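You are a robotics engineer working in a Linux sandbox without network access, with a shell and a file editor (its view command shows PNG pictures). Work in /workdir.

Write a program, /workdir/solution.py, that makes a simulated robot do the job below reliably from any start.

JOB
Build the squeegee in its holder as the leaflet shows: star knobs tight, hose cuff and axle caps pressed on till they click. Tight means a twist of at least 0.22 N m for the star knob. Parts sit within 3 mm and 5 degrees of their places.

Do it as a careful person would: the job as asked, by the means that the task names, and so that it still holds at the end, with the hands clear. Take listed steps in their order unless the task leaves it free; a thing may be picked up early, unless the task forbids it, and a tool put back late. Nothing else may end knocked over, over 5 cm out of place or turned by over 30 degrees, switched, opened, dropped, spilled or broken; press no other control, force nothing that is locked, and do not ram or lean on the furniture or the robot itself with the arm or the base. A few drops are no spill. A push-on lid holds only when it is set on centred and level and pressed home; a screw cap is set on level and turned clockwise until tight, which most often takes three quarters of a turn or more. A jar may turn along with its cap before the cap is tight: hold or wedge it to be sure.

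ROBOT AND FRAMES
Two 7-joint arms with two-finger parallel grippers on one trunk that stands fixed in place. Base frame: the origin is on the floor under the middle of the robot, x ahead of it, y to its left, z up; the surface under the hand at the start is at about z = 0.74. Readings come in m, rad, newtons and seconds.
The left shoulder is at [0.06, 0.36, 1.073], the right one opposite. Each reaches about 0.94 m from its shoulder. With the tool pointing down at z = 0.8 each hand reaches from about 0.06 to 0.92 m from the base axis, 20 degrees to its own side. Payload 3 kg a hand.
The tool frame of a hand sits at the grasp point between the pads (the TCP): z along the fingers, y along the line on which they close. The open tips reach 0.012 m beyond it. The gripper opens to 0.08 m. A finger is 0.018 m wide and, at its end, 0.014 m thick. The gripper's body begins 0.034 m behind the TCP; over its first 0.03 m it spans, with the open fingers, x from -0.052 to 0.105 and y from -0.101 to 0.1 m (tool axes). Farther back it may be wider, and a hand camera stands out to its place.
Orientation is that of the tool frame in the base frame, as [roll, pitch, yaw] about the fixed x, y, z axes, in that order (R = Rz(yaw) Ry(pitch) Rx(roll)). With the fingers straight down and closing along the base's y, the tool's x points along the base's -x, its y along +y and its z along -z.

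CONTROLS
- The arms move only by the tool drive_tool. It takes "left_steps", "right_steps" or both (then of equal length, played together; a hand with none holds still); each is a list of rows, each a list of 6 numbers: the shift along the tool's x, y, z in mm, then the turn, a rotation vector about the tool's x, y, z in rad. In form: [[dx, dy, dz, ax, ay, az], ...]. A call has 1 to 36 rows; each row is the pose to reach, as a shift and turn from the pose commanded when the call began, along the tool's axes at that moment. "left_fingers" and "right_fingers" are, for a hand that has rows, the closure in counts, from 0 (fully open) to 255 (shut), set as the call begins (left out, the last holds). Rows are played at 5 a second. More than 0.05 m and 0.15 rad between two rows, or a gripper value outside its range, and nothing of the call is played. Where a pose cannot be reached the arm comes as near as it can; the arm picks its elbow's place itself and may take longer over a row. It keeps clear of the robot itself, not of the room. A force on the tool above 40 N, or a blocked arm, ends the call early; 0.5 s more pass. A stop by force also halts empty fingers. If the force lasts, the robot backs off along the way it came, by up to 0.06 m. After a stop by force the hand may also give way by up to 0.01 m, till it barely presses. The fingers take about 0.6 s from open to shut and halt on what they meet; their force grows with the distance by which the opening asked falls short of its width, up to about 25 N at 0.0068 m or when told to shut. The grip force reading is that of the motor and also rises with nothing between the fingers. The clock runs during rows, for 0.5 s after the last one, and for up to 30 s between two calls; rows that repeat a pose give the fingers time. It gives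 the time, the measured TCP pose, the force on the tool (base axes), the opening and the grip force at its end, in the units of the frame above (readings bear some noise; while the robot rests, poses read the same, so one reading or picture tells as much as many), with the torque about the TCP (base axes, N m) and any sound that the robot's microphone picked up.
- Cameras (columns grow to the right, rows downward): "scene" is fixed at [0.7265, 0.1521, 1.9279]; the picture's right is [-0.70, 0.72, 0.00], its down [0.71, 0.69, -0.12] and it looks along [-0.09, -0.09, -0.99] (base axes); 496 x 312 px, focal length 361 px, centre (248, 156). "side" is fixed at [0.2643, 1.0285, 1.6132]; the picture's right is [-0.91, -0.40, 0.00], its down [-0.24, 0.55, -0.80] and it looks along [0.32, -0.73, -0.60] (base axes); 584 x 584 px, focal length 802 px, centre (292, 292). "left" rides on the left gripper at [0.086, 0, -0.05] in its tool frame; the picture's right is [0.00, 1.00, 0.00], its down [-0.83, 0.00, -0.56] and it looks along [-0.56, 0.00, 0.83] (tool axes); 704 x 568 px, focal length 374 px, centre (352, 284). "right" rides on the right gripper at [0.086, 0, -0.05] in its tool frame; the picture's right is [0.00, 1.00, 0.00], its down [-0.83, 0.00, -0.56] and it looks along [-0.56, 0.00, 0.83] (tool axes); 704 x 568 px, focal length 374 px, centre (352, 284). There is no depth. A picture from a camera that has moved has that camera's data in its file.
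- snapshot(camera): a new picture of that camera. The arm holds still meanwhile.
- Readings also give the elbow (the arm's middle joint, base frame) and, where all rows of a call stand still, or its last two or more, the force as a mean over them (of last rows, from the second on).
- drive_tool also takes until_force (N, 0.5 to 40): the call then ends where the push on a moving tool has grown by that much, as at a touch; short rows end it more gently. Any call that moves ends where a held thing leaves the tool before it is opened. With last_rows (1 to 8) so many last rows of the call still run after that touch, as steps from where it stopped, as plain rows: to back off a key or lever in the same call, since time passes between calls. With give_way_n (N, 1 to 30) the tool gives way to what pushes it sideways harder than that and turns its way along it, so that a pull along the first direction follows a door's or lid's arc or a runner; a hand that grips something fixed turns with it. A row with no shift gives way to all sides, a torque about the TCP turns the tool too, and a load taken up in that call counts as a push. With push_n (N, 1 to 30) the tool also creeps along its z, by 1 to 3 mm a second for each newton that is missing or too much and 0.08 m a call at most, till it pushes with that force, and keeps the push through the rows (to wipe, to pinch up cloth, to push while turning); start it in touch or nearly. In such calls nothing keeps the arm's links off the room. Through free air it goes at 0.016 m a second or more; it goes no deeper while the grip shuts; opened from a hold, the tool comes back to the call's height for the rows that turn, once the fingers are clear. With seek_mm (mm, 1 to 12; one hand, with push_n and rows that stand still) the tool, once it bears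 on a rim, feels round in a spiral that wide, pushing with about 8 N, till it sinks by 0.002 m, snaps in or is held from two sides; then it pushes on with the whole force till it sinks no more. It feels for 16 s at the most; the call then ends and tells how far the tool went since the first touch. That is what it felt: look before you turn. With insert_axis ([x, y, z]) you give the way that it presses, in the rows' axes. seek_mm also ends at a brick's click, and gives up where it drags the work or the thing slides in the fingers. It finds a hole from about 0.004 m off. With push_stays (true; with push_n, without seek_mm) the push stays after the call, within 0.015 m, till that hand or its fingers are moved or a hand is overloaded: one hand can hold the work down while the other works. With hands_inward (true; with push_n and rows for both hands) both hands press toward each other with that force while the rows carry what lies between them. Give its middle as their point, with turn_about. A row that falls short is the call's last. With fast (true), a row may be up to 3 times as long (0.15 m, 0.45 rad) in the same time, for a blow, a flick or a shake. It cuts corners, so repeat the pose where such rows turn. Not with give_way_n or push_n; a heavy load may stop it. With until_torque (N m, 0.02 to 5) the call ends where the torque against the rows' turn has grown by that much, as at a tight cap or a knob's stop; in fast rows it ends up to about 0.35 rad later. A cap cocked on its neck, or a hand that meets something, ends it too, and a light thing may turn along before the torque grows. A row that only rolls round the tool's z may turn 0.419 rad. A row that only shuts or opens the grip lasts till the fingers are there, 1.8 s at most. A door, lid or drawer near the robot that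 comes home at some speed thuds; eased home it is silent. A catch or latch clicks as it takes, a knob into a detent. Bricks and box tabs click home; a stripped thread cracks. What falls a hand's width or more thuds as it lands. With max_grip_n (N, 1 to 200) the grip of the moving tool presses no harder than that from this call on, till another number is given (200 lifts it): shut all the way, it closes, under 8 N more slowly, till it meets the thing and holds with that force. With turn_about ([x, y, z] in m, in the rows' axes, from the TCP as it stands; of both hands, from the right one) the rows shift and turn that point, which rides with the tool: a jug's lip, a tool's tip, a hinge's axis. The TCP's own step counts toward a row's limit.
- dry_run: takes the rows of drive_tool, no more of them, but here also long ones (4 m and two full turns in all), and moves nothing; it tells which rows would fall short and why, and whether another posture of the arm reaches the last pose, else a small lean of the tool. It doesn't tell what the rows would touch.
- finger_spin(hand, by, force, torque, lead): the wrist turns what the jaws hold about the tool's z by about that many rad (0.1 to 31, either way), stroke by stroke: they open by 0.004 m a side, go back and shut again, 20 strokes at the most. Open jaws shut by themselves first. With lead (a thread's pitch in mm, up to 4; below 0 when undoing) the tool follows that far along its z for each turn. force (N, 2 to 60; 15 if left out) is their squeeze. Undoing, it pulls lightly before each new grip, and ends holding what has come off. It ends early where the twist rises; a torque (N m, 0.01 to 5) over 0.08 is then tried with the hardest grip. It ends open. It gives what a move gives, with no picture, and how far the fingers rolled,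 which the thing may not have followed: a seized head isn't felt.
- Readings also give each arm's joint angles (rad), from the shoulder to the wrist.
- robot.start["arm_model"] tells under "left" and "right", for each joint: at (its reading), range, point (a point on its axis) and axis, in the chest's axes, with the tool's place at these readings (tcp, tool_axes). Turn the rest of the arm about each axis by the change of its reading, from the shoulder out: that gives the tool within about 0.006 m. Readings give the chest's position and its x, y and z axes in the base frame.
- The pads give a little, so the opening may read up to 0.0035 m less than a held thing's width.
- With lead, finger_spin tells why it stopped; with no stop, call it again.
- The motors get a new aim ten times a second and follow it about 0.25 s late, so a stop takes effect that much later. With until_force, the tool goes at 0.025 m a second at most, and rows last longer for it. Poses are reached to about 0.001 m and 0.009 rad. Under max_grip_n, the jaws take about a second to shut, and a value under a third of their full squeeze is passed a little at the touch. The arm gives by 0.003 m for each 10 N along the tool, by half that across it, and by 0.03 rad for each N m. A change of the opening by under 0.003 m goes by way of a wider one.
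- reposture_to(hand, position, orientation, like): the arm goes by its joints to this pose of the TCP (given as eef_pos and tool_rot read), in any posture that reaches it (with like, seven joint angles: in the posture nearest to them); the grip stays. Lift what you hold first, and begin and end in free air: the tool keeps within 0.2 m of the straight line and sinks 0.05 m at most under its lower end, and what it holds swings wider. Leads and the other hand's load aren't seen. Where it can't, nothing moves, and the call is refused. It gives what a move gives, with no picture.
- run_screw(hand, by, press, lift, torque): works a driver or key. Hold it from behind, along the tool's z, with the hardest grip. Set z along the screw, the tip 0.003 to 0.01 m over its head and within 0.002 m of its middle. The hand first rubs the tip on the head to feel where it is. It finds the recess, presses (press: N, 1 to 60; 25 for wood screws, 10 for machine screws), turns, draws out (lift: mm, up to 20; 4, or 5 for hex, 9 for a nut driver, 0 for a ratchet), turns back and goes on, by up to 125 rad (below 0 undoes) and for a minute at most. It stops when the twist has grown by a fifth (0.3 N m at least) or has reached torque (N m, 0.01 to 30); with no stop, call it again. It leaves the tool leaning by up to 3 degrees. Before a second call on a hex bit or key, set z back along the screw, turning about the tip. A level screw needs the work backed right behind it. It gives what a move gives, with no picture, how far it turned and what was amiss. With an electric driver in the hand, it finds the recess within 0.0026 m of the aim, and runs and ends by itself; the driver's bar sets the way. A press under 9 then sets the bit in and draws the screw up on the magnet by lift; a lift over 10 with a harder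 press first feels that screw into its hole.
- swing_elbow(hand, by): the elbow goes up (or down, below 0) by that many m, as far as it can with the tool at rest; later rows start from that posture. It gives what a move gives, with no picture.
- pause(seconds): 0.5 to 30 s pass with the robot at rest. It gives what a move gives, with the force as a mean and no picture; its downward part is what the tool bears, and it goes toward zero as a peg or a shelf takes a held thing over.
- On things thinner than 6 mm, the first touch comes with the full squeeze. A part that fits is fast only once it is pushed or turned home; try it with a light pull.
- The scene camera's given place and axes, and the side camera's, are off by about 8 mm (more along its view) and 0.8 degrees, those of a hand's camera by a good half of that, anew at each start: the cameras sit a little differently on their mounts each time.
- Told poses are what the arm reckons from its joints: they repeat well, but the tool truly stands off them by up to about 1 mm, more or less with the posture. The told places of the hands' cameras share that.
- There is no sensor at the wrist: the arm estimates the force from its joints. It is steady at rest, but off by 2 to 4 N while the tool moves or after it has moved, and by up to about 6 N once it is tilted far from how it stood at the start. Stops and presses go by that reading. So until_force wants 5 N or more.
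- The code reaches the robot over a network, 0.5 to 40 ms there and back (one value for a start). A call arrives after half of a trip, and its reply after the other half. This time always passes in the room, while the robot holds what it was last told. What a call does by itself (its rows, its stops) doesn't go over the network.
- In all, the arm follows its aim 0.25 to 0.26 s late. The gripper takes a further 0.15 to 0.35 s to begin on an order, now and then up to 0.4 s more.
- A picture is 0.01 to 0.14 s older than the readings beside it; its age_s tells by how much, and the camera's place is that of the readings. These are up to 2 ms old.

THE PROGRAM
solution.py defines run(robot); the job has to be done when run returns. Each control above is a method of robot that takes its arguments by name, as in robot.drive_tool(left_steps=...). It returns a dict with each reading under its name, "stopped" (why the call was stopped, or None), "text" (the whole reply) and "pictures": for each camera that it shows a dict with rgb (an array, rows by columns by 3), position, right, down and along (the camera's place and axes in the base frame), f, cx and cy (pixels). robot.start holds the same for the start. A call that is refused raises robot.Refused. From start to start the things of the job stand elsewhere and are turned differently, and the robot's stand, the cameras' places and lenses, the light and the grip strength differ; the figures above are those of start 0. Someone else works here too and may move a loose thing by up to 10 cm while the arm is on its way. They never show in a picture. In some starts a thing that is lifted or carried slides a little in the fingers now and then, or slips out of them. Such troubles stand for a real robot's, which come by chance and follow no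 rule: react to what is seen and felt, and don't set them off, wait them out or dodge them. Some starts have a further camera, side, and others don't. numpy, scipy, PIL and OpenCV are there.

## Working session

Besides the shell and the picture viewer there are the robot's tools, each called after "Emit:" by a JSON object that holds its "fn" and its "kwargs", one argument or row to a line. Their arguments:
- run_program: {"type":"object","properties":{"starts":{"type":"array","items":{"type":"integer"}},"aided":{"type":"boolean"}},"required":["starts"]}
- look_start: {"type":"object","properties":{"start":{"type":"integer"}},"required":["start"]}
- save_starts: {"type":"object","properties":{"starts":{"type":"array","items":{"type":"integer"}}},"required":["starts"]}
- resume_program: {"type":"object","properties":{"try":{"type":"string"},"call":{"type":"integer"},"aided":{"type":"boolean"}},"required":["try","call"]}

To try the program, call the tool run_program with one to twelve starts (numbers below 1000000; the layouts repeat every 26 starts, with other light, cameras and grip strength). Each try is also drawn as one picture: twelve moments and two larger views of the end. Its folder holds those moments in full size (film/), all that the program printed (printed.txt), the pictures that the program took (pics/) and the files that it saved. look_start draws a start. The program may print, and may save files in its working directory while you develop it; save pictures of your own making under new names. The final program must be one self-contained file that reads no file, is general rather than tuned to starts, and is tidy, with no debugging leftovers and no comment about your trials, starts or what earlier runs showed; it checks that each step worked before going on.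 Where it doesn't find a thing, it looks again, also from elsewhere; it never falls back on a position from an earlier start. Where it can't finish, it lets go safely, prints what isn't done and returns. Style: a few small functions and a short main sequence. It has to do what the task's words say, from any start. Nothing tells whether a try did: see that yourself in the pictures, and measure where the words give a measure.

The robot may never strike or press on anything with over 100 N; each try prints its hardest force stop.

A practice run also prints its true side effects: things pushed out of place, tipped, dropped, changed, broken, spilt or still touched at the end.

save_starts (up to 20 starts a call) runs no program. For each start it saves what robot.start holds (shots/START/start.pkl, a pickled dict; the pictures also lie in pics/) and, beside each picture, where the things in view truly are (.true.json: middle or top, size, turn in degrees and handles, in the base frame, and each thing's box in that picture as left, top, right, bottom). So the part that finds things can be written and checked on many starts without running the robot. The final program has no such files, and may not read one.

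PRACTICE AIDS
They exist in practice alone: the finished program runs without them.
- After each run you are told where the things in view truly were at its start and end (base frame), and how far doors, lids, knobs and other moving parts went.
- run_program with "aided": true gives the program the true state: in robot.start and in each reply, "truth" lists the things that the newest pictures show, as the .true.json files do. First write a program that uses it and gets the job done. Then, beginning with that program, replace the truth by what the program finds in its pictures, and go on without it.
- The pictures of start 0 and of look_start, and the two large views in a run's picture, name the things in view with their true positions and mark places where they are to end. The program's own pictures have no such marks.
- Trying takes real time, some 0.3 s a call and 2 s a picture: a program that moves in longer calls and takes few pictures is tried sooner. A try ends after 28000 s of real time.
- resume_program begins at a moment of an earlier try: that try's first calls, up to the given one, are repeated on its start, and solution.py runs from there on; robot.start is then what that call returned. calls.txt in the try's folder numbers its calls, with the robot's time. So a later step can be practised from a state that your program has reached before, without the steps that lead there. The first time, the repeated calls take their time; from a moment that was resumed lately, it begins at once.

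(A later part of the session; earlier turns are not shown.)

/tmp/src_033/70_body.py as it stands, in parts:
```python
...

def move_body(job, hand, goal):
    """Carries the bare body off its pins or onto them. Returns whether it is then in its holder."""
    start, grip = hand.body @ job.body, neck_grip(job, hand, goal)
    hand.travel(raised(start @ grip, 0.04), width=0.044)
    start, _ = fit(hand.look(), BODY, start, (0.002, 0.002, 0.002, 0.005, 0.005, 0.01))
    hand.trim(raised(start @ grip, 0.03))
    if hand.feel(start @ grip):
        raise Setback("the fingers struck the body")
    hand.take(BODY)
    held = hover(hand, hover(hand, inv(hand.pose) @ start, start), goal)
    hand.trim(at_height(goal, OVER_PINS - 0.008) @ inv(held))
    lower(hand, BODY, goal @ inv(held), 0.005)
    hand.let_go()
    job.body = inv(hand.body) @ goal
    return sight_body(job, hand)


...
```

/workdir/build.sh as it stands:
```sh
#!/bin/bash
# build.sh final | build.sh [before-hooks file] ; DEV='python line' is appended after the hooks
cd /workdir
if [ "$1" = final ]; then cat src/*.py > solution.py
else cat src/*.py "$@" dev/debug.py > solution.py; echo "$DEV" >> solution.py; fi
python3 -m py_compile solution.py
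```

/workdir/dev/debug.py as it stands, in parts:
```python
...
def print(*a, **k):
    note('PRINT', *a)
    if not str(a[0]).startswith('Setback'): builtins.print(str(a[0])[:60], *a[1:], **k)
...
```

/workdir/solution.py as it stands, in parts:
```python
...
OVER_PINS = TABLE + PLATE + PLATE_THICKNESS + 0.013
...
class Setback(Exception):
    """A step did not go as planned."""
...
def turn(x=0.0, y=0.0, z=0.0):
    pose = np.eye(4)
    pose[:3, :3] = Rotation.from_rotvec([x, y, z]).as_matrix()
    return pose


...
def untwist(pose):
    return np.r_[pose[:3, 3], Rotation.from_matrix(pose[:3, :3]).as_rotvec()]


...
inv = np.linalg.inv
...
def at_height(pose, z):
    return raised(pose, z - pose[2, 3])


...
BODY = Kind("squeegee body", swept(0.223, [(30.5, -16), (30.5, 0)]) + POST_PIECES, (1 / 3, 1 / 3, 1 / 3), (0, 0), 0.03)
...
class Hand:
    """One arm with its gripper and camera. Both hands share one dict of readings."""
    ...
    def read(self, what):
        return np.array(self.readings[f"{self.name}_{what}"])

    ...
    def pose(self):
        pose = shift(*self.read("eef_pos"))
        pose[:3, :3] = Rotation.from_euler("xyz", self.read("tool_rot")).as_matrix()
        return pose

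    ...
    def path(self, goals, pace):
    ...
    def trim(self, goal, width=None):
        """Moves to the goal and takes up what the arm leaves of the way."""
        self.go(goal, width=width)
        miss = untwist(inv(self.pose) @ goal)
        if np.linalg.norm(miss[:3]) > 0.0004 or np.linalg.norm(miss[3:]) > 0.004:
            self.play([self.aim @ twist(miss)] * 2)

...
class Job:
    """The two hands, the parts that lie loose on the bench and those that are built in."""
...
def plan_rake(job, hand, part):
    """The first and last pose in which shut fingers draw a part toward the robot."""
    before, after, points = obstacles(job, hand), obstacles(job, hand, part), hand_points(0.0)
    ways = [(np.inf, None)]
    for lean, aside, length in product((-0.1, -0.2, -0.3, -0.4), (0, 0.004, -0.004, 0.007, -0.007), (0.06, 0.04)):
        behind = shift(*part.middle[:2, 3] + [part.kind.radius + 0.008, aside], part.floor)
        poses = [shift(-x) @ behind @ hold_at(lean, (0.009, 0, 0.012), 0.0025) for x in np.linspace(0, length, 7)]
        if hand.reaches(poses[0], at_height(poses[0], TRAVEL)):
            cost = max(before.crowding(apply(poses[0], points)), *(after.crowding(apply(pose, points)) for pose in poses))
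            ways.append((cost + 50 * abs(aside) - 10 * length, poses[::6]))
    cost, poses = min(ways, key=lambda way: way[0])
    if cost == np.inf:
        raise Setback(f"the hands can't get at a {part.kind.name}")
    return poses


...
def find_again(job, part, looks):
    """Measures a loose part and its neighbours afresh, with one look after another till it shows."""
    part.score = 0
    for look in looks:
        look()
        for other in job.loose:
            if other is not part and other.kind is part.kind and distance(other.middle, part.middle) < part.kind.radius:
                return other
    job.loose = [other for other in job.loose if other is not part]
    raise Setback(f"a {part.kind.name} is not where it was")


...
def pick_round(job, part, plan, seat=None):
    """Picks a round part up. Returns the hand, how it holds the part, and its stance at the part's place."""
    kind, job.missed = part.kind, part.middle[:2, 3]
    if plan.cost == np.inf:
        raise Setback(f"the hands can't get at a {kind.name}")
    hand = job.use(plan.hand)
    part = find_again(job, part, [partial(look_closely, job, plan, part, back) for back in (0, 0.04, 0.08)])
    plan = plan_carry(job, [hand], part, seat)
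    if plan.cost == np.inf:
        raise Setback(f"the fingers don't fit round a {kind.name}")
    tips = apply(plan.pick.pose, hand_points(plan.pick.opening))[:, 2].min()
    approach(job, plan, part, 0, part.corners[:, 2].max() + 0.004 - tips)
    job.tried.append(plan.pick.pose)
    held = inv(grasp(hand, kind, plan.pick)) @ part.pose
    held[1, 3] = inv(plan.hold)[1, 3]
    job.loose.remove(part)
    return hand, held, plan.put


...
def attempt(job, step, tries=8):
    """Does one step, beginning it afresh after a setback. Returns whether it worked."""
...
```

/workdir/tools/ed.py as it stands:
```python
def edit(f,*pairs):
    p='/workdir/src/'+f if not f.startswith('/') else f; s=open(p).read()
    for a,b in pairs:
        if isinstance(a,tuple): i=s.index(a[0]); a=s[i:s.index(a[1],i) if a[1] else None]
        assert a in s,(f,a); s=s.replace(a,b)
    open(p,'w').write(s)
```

View /tmp/a.png

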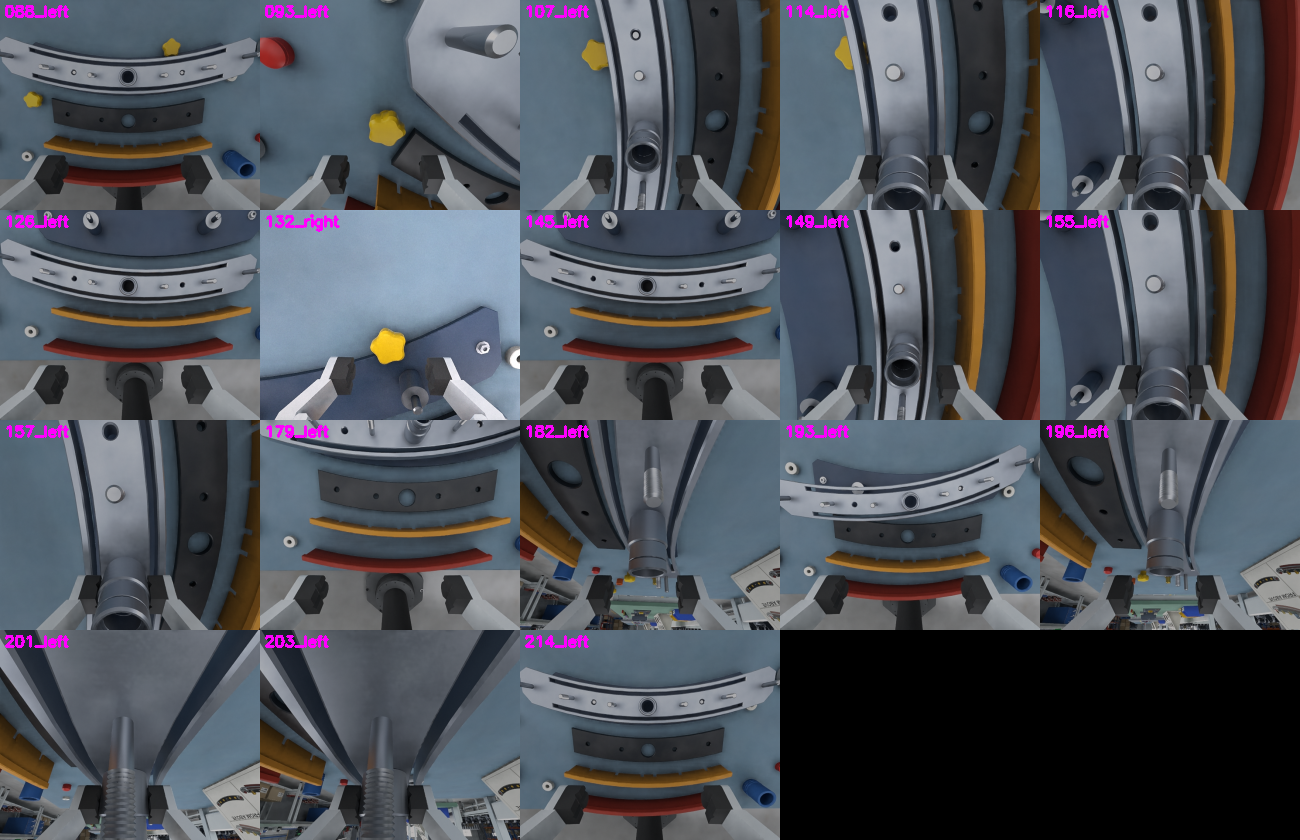

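```bash
cd /workdir; python3 - <<'P'
import sys; sys.path.insert(0,'tools')
from ed import edit
edit('70_body.py',
('''def move_body(job, hand, goal):
''','''def set_body_down(hand, held, start, goal):
    """Lowers the body to its goal. If it stays on top of the pins, it is measured again and turned a little."""
    for yaw in (0, 0.007, -0.007, 0.014, -0.014):
        place = goal @ turn(z=yaw)
        held = hover(hand, held, place)
        hand.trim(at_height(place, OVER_PINS - 0.008) @ inv(held))
        with suppress(Setback):
            return lower(hand, BODY, place @ inv(held), 0.005)
    hand.source = start @ inv(held)
    raise Setback("the body did not go on")


def move_body(job, hand, goal):
'''),
('''    held = hover(hand, hover(hand, inv(hand.pose) @ start, start), goal)
    hand.trim(at_height(goal, OVER_PINS - 0.008) @ inv(held))
    lower(hand, BODY, goal @ inv(held), 0.005)
''','''    set_body_down(hand, hover(hand, inv(hand.pose) @ start, start), start, goal)
'''))
P
./build.sh final; cp solution.py /tmp/solution_038.py; cat >> solution.py <<'P'


_hover, _lower, _seek, _bend = hover, lower, Hand.seek, Hand.bend_elbow
def mm(p): return np.round(untwist(p)*1000,1).tolist()
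def hover(hand, held, place):
    r = _hover(hand, held, place)
    print("hover", mm(inv(hand.body) @ place), "change", mm(held @ inv(r)), "off", mm(inv(at_height(place, OVER_PINS)) @ hand.pose @ r), "elbow", hand.read("joint angles")[3]); return r
def lower(hand, kind, goal, slack):
    try: return _lower(hand, kind, goal, slack)
    finally: print("lower", kind.name, np.round((hand.pose-goal)[:3,3]*1000,1), "rot", np.round(untwist(hand.pose@inv(goal))[3:]*1000,1))
def seek(self, force=10):
    r = _seek(self, force); print("seek", r, self.readings["stopped"]); return r
def bend(self):
    r = _bend(self); print("bend", r); return r
Hand.seek, Hand.bend_elbow = seek, bend
def run(robot):
    job = Job(robot)
    if attempt(job, survey):
        attempt(job, clear_body)
        print("seated", attempt(job, seat_body, 3), [(p.kind.name, round(p.score,2)) for p in job.loose])
P
```

```text
(no output)
```

Emit:
{"fn": "run_program", "kwargs": {
  "starts": [181,163],
  "aided": true
}}

```text
start 181: the program ran to its end; ended at 261 s after 116 calls; force stops 0; side effects: none; picture: runs/038_start181/film.png
truly, at the start (base frame, m): notched rubber strip middle [0.657, 0.0, 0.764], turned -90.0 degrees; plain rubber strip middle [0.59, 0.021, 0.764], turned -90.0 degrees; clamp cover middle [0.72, 0.0, 0.744], turned -90.0 degrees; thick washer middle [0.857, 0.245, 0.744], turned 33.0 degrees; thick washer middle [0.62, 0.241, 0.744], turned -126.0 degrees; thick washer middle [0.633, -0.457, 0.744], turned -81.0 degrees; thick washer middle [0.809, -0.221, 0.744], turned 62.0 degrees; flanged bush middle [0.804, 0.434, 0.75], turned -172.0 degrees; bumper wheel middle [0.654, 0.336, 0.748], turned 139.0 degrees; flanged bush middle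 [0.844, -0.379, 0.75], turned -23.0 degrees; bumper wheel middle [0.868, -0.295, 0.748], turned -115.0 degrees; neck seal middle [0.864, 0.335, 0.744], turned -93.0 degrees; debris grid middle [0.724, -0.411, 0.749], turned -132.0 degrees; star knob middle [0.707, 0.213, 0.753], turned 144.0 degrees; star knob middle [0.77, 0.232, 0.753], turned 79.0 degrees; star knob middle [0.861, -0.085, 0.753], turned 147.0 degrees
truly, at the end (base frame, m): notched rubber strip middle [0.657, 0.0, 0.764], turned -90.0 degrees; plain rubber strip middle [0.59, 0.021, 0.764], turned -90.0 degrees; clamp cover middle [0.72, 0.0, 0.744], turned -90.0 degrees; thick washer middle [0.857, 0.245, 0.744], turned 33.0 degrees; thick washer middle [0.62, 0.241, 0.744], turned -126.0 degrees; thick washer middle [0.633, -0.457, 0.744], turned -81.0 degrees; thick washer middle [0.809, -0.221, 0.744], turned 62.0 degrees; flanged bush middle [0.804, 0.434, 0.75], turned -172.0 degrees; bumper wheel middle [0.654, 0.336, 0.748], turned 139.0 degrees; flanged bush middle [0.844, -0.379, 0.75], turned -23.0 degrees; bumper wheel middle [0.868, -0.295, 0.748], turned -115.0 degrees; neck seal middle [0.864, 0.335, 0.744], turned -93.0 degrees; debris grid middle [0.724, -0.411, 0.749], turned -132.0 degrees; star knob middle [0.685, 0.421, 0.753], turned 158.0 degrees; star knob middle [0.685, 0.51, 0.753], turned 87.0 degrees; star knob middle [0.685, -0.51, 0.753], turned 113.0 degrees
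hover [0.1, 1.4, -0.7, 0.5, -0.9, -4.3] change [2.8, -1.3, -1.0, -8.2, -105.6, -44.7] off [1.3, 0.8, 0.1, -30.6, -13.7, -12.2] elbow 0.667
hover [-95.9, 39.9, -26.4, -0.0, 0.0, -65.0] change [-0.1, 0.1, -0.0, -5.9, 2.7, -1.1] off [0.7, -0.6, -0.9, -1.5, -7.9, 0.4] elbow 1.524
lower squeegee body [-0.1 -0.5  0.2] rot [-1.9  2.8  0.2]
hover [-96.2, 36.5, -28.4, 7.1, -0.3, -58.7] change [0.3, -1.4, 0.7, -15.8, -3.4, -3.4] off [-1.4, 0.1, 0.7, -4.4, -16.1, 2.2] elbow 1.564
hover [0.0, -0.0, 0.0, 0.0, 0.0, 0.0] change [-0.6, -0.7, 0.2, -8.9, 5.7, -2.9] off [-0.8, -0.6, -0.1, 7.4, -12.4, -2.4] elbow 0.724
lower squeegee body [0.2 0.5 1.3] rot [0.3 4.1 4.6]
seated True [('flanged bush', np.float64(0.8)), ('bumper wheel', np.float64(0.72)), ('thick washer', np.float64(0.88)), ('star knob', np.float64(0.78)), ('debris grid', np.float64(0.75)), ('flanged bush', np.float64(1.0)), ('bumper wheel', np.float64(0.98)), ('hose cuff', np.float64(0.91)), ('axle cap', np.float64(0.88)), ('plain rubber strip', np.float64(0.74)), ('clamp cover', np.float64(0.64)), ('notched rubber strip', np.float64(0.51)), ('star knob', 0.0), ('thick washer', np.float64(0.95)), ('neck seal', np.float64(0.91)), ('thick washer', np.float64(0.83)), ('axle cap', np.float64(0.77)), ('star knob', 0.0), ('thick washer', np.float64(0.79)), ('star knob', 0.0)]

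start 163: the program ran to its end; ended at 312 s after 131 calls; force stops 0; side effects: none; picture: runs/038_start163/film.png
truly, at the start (base frame, m): notched rubber strip middle [0.657, 0.0, 0.764], turned -90.0 degrees; plain rubber strip middle [0.603, 0.0, 0.764], turned -91.0 degrees; clamp cover middle [0.72, 0.0, 0.744], turned -90.0 degrees; thick washer middle [0.662, 0.407, 0.744], turned -56.0 degrees; thick washer middle [0.743, 0.229, 0.744], turned -98.0 degrees; thick washer middle [0.723, -0.207, 0.744], turned -110.0 degrees; thick washer middle [0.684, -0.416, 0.744], turned 73.0 degrees; flanged bush middle [0.695, 0.501, 0.75], turned 145.0 degrees; bumper wheel middle [0.737, 0.29, 0.748], turned 170.0 degrees; flanged bush middle [0.59, -0.24, 0.75], turned -2.0 degrees; bumper wheel middle [0.645, -0.55, 0.748], turned 162.0 degrees; neck seal middle [0.844, 0.27, 0.744], turned 53.0 degrees; debris grid middle [0.824, -0.223, 0.749], turned 90.0 degrees; star knob middle [0.781, 0.403, 0.753], turned 110.0 degrees; star knob middle [0.599, 0.462, 0.753], turned -95.0 degrees; star knob middle [0.898, -0.257, 0.753], turned -88.0 degrees
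truly, at the end (base frame, m): notched rubber strip middle [0.657, 0.0, 0.764], turned -90.0 degrees; plain rubber strip middle [0.603, 0.0, 0.764], turned -91.0 degrees; clamp cover middle [0.72, 0.0, 0.744], turned -90.0 degrees; thick washer middle [0.662, 0.407, 0.744], turned -56.0 degrees; thick washer middle [0.656, 0.33, 0.744], turned -22.0 degrees; thick washer middle [0.723, -0.207, 0.744], turned -110.0 degrees; thick washer middle [0.684, -0.416, 0.744], turned 73.0 degrees; flanged bush middle [0.695, 0.501, 0.75], turned 145.0 degrees; bumper wheel middle [0.746, 0.33, 0.748], turned 174.0 degrees; flanged bush middle [0.59, -0.24, 0.75], turned -2.0 degrees; bumper wheel middle [0.645, -0.55, 0.748], turned 162.0 degrees; neck seal middle [0.844, 0.27, 0.744], turned 53.0 degrees; debris grid middle [0.656, -0.331, 0.749], turned 73.0 degrees; star knob middle [0.781, 0.403, 0.753], turned 110.0 degrees; star knob middle [0.599, 0.462, 0.753], turned -95.0 degrees; star knob middle [0.716, -0.48, 0.753], turned -110.0 degrees
hover [0.1, 1.4, -1.5, 2.2, -0.3, -0.2] change [0.9, -0.3, 1.3, -13.1, -20.6, -12.4] off [0.4, 1.0, 1.0, -20.6, -15.0, -7.1] elbow 0.791
hover [-96.2, 40.2, -26.7, -0.0, -0.0, -69.6] change [-0.1, -0.8, -0.4, -20.3, -5.1, -11.5] off [0.3, -0.3, -0.1, -2.5, -23.4, 1.1] elbow 1.546
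lower squeegee body [-0.2  0.1  1.2] rot [-1.2 -3.8  0.3]
hover [-95.9, 37.5, -28.1, 11.1, 0.3, -66.8] change [0.3, -0.5, 0.3, -27.2, -12.2, -14.4] off [0.1, 0.0, -0.3, -12.2, -27.9, -3.7] elbow 1.553
hover [0.0, 0.0, 0.0, 0.0, 0.0, 0.0] change [-1.1, -0.8, 0.0, -12.9, 9.3, -2.7] off [-1.1, -1.3, 0.5, 8.0, -12.4, 2.1] elbow 0.679
seek True None
lower squeegee body [-1.5  0.  -0.2] rot [-14.9 -44.6  76.7]
seated True [('bumper wheel', np.float64(0.72)), ('thick washer', np.float64(0.74)), ('star knob', np.float64(0.64)), ('flanged bush', np.float64(0.91)), ('axle cap', np.float64(0.92)), ('thick washer', np.float64(0.88)), ('flanged bush', np.float64(0.67)), ('star knob', np.float64(0.67)), ('thick washer', np.float64(0.71)), ('plain rubber strip', np.float64(0.67)), ('notched rubber strip', np.float64(0.45)), ('clamp cover', np.float64(0.37)), ('star knob', np.float64(0.8)), ('neck seal', np.float64(0.72)), ('thick washer', np.float64(0.69)), ('bumper wheel', 0.0), ('star knob', 0.0), ('hose cuff', np.float64(0.83)), ('axle cap', np.float64(0.68)), ('debris grid', 0.0)]
```

```bash
cd /workdir; sed -i 's/f"a {part.kind.name} is not where it was"/f"the {part.kind.name} is not where it was"/; s/get at a {/get at the {/; s/fit round a {/fit round the {/' src/*.py; ./build.sh final; python3 -m pyflakes solution.py 2>&1 | head; python3 -c "import solution; print('ok')"; diff /tmp/solution_033.py solution.py; grep -c "def run" solution.py; cp solution.py /tmp/solution_039.py; rm -rf /tmp/src_039; cp -r src /tmp/src_039
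```

```text
python3.13: No module named pyflakes
ok
31a32
> STRAIGHT = 0.467            # the elbow's angle at which the arm is longest
340a342
>         bends = 2
345c347,349
<             if ended:
---
>             if ended == "out of reach" and bends and self.bend_elbow():
>                 bends, count = bends - 1, np.argmin([abs(pose - self.aim).max() for pose in poses[:count]])
>             elif ended:
403a408,423
>     def reposture(self, pose, like):
>         """Goes by the joints to a pose, in the posture nearest to the given one. Returns whether it did."""
>         with suppress(self.robot.Refused):
>             self.readings.update(self.robot.reposture_to(
>                 hand=self.name, position=pose[:3, 3].tolist(), like=list(like),
>                 orientation=Rotation.from_matrix(pose[:3, :3]).as_euler("xyz").tolist()))
>             self.aim = self.pose
>             return True
>         return False
> 
>     def bend_elbow(self):
>         """An elbow that has gone past straight keeps the arm from drawing in. Returns whether it was bent back."""
>         joints = self.read("joint angles").tolist()
>         past = STRAIGHT - joints[3]
>         return past > 0 and self.reposture(self.aim, joints[:3] + [STRAIGHT + past + 0.1] + joints[4:])
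> 
406,407c426,428
<         """Whether the shoulder has drifted toward a posture in which it runs out of travel."""
<         return abs(self.read("joint angles")[[0, 2]]).max() > 1.25
---
>         """Whether the shoulder or the elbow has drifted toward a posture in which it runs out of travel."""
>         joints = self.read("joint angles")
>         return abs(joints[[0, 2]]).max() > 1.25 or joints[3] < STRAIGHT - 0.1
415,419c436
<             with suppress(self.robot.Refused):
<                 self.readings.update(self.robot.reposture_to(
<                     hand=self.name, position=rest[:3, 3].tolist(), like=POSTURE,
<                     orientation=Rotation.from_matrix(rest[:3, :3]).as_euler("xyz").tolist()))
<                 self.aim = self.pose
---
>             self.reposture(rest, POSTURE)
896c913
<         found = [part for kind in kinds for part in spot(view, kind)]
---
>         found = [part for kind in kinds if kind in self.kinds for part in spot(view, kind)]
977a995,997
>     if job.retrying and len(known()) < wanted:      # a missing part may have been taken for another
>         for part in job.loose:
>             part.score *= 0.7
1234c1254
<         raise Setback(f"the hands can't get at a {part.kind.name}")
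---
>         raise Setback(f"the hands can't get at the {part.kind.name}")
1624c1644
<     raise Setback(f"a {part.kind.name} is not where it was")
---
>     raise Setback(f"the {part.kind.name} is not where it was")
1654c1674
<         raise Setback(f"the hands can't get at a {kind.name}")
---
>         raise Setback(f"the hands can't get at the {kind.name}")
1659c1679
<         raise Setback(f"the fingers don't fit round a {kind.name}")
---
>         raise Setback(f"the fingers don't fit round the {kind.name}")
1892a1913,1924
> def set_body_down(hand, held, start, goal):
>     """Lowers the body to its goal. If it stays on top of the pins, it is measured again and turned a little."""
>     for yaw in (0, 0.007, -0.007, 0.014, -0.014):
>         place = goal @ turn(z=yaw)
>         held = hover(hand, held, place)
>         hand.trim(at_height(place, OVER_PINS - 0.008) @ inv(held))
>         with suppress(Setback):
>             return lower(hand, BODY, place @ inv(held), 0.005)
>     hand.source = start @ inv(held)
>     raise Setback("the body did not go on")
> 
> 
1902,1904c1934
<     held = hover(hand, hover(hand, inv(hand.pose) @ start, start), goal)
<     hand.trim(at_height(goal, OVER_PINS - 0.008) @ inv(held))
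<     lower(hand, BODY, goal @ inv(held), 0.005)
---
>     set_body_down(hand, hover(hand, inv(hand.pose) @ start, start), start, goal)
2005a2036
>     job.loose = [part for part in job.loose if part.kind in job.kinds]
1
```

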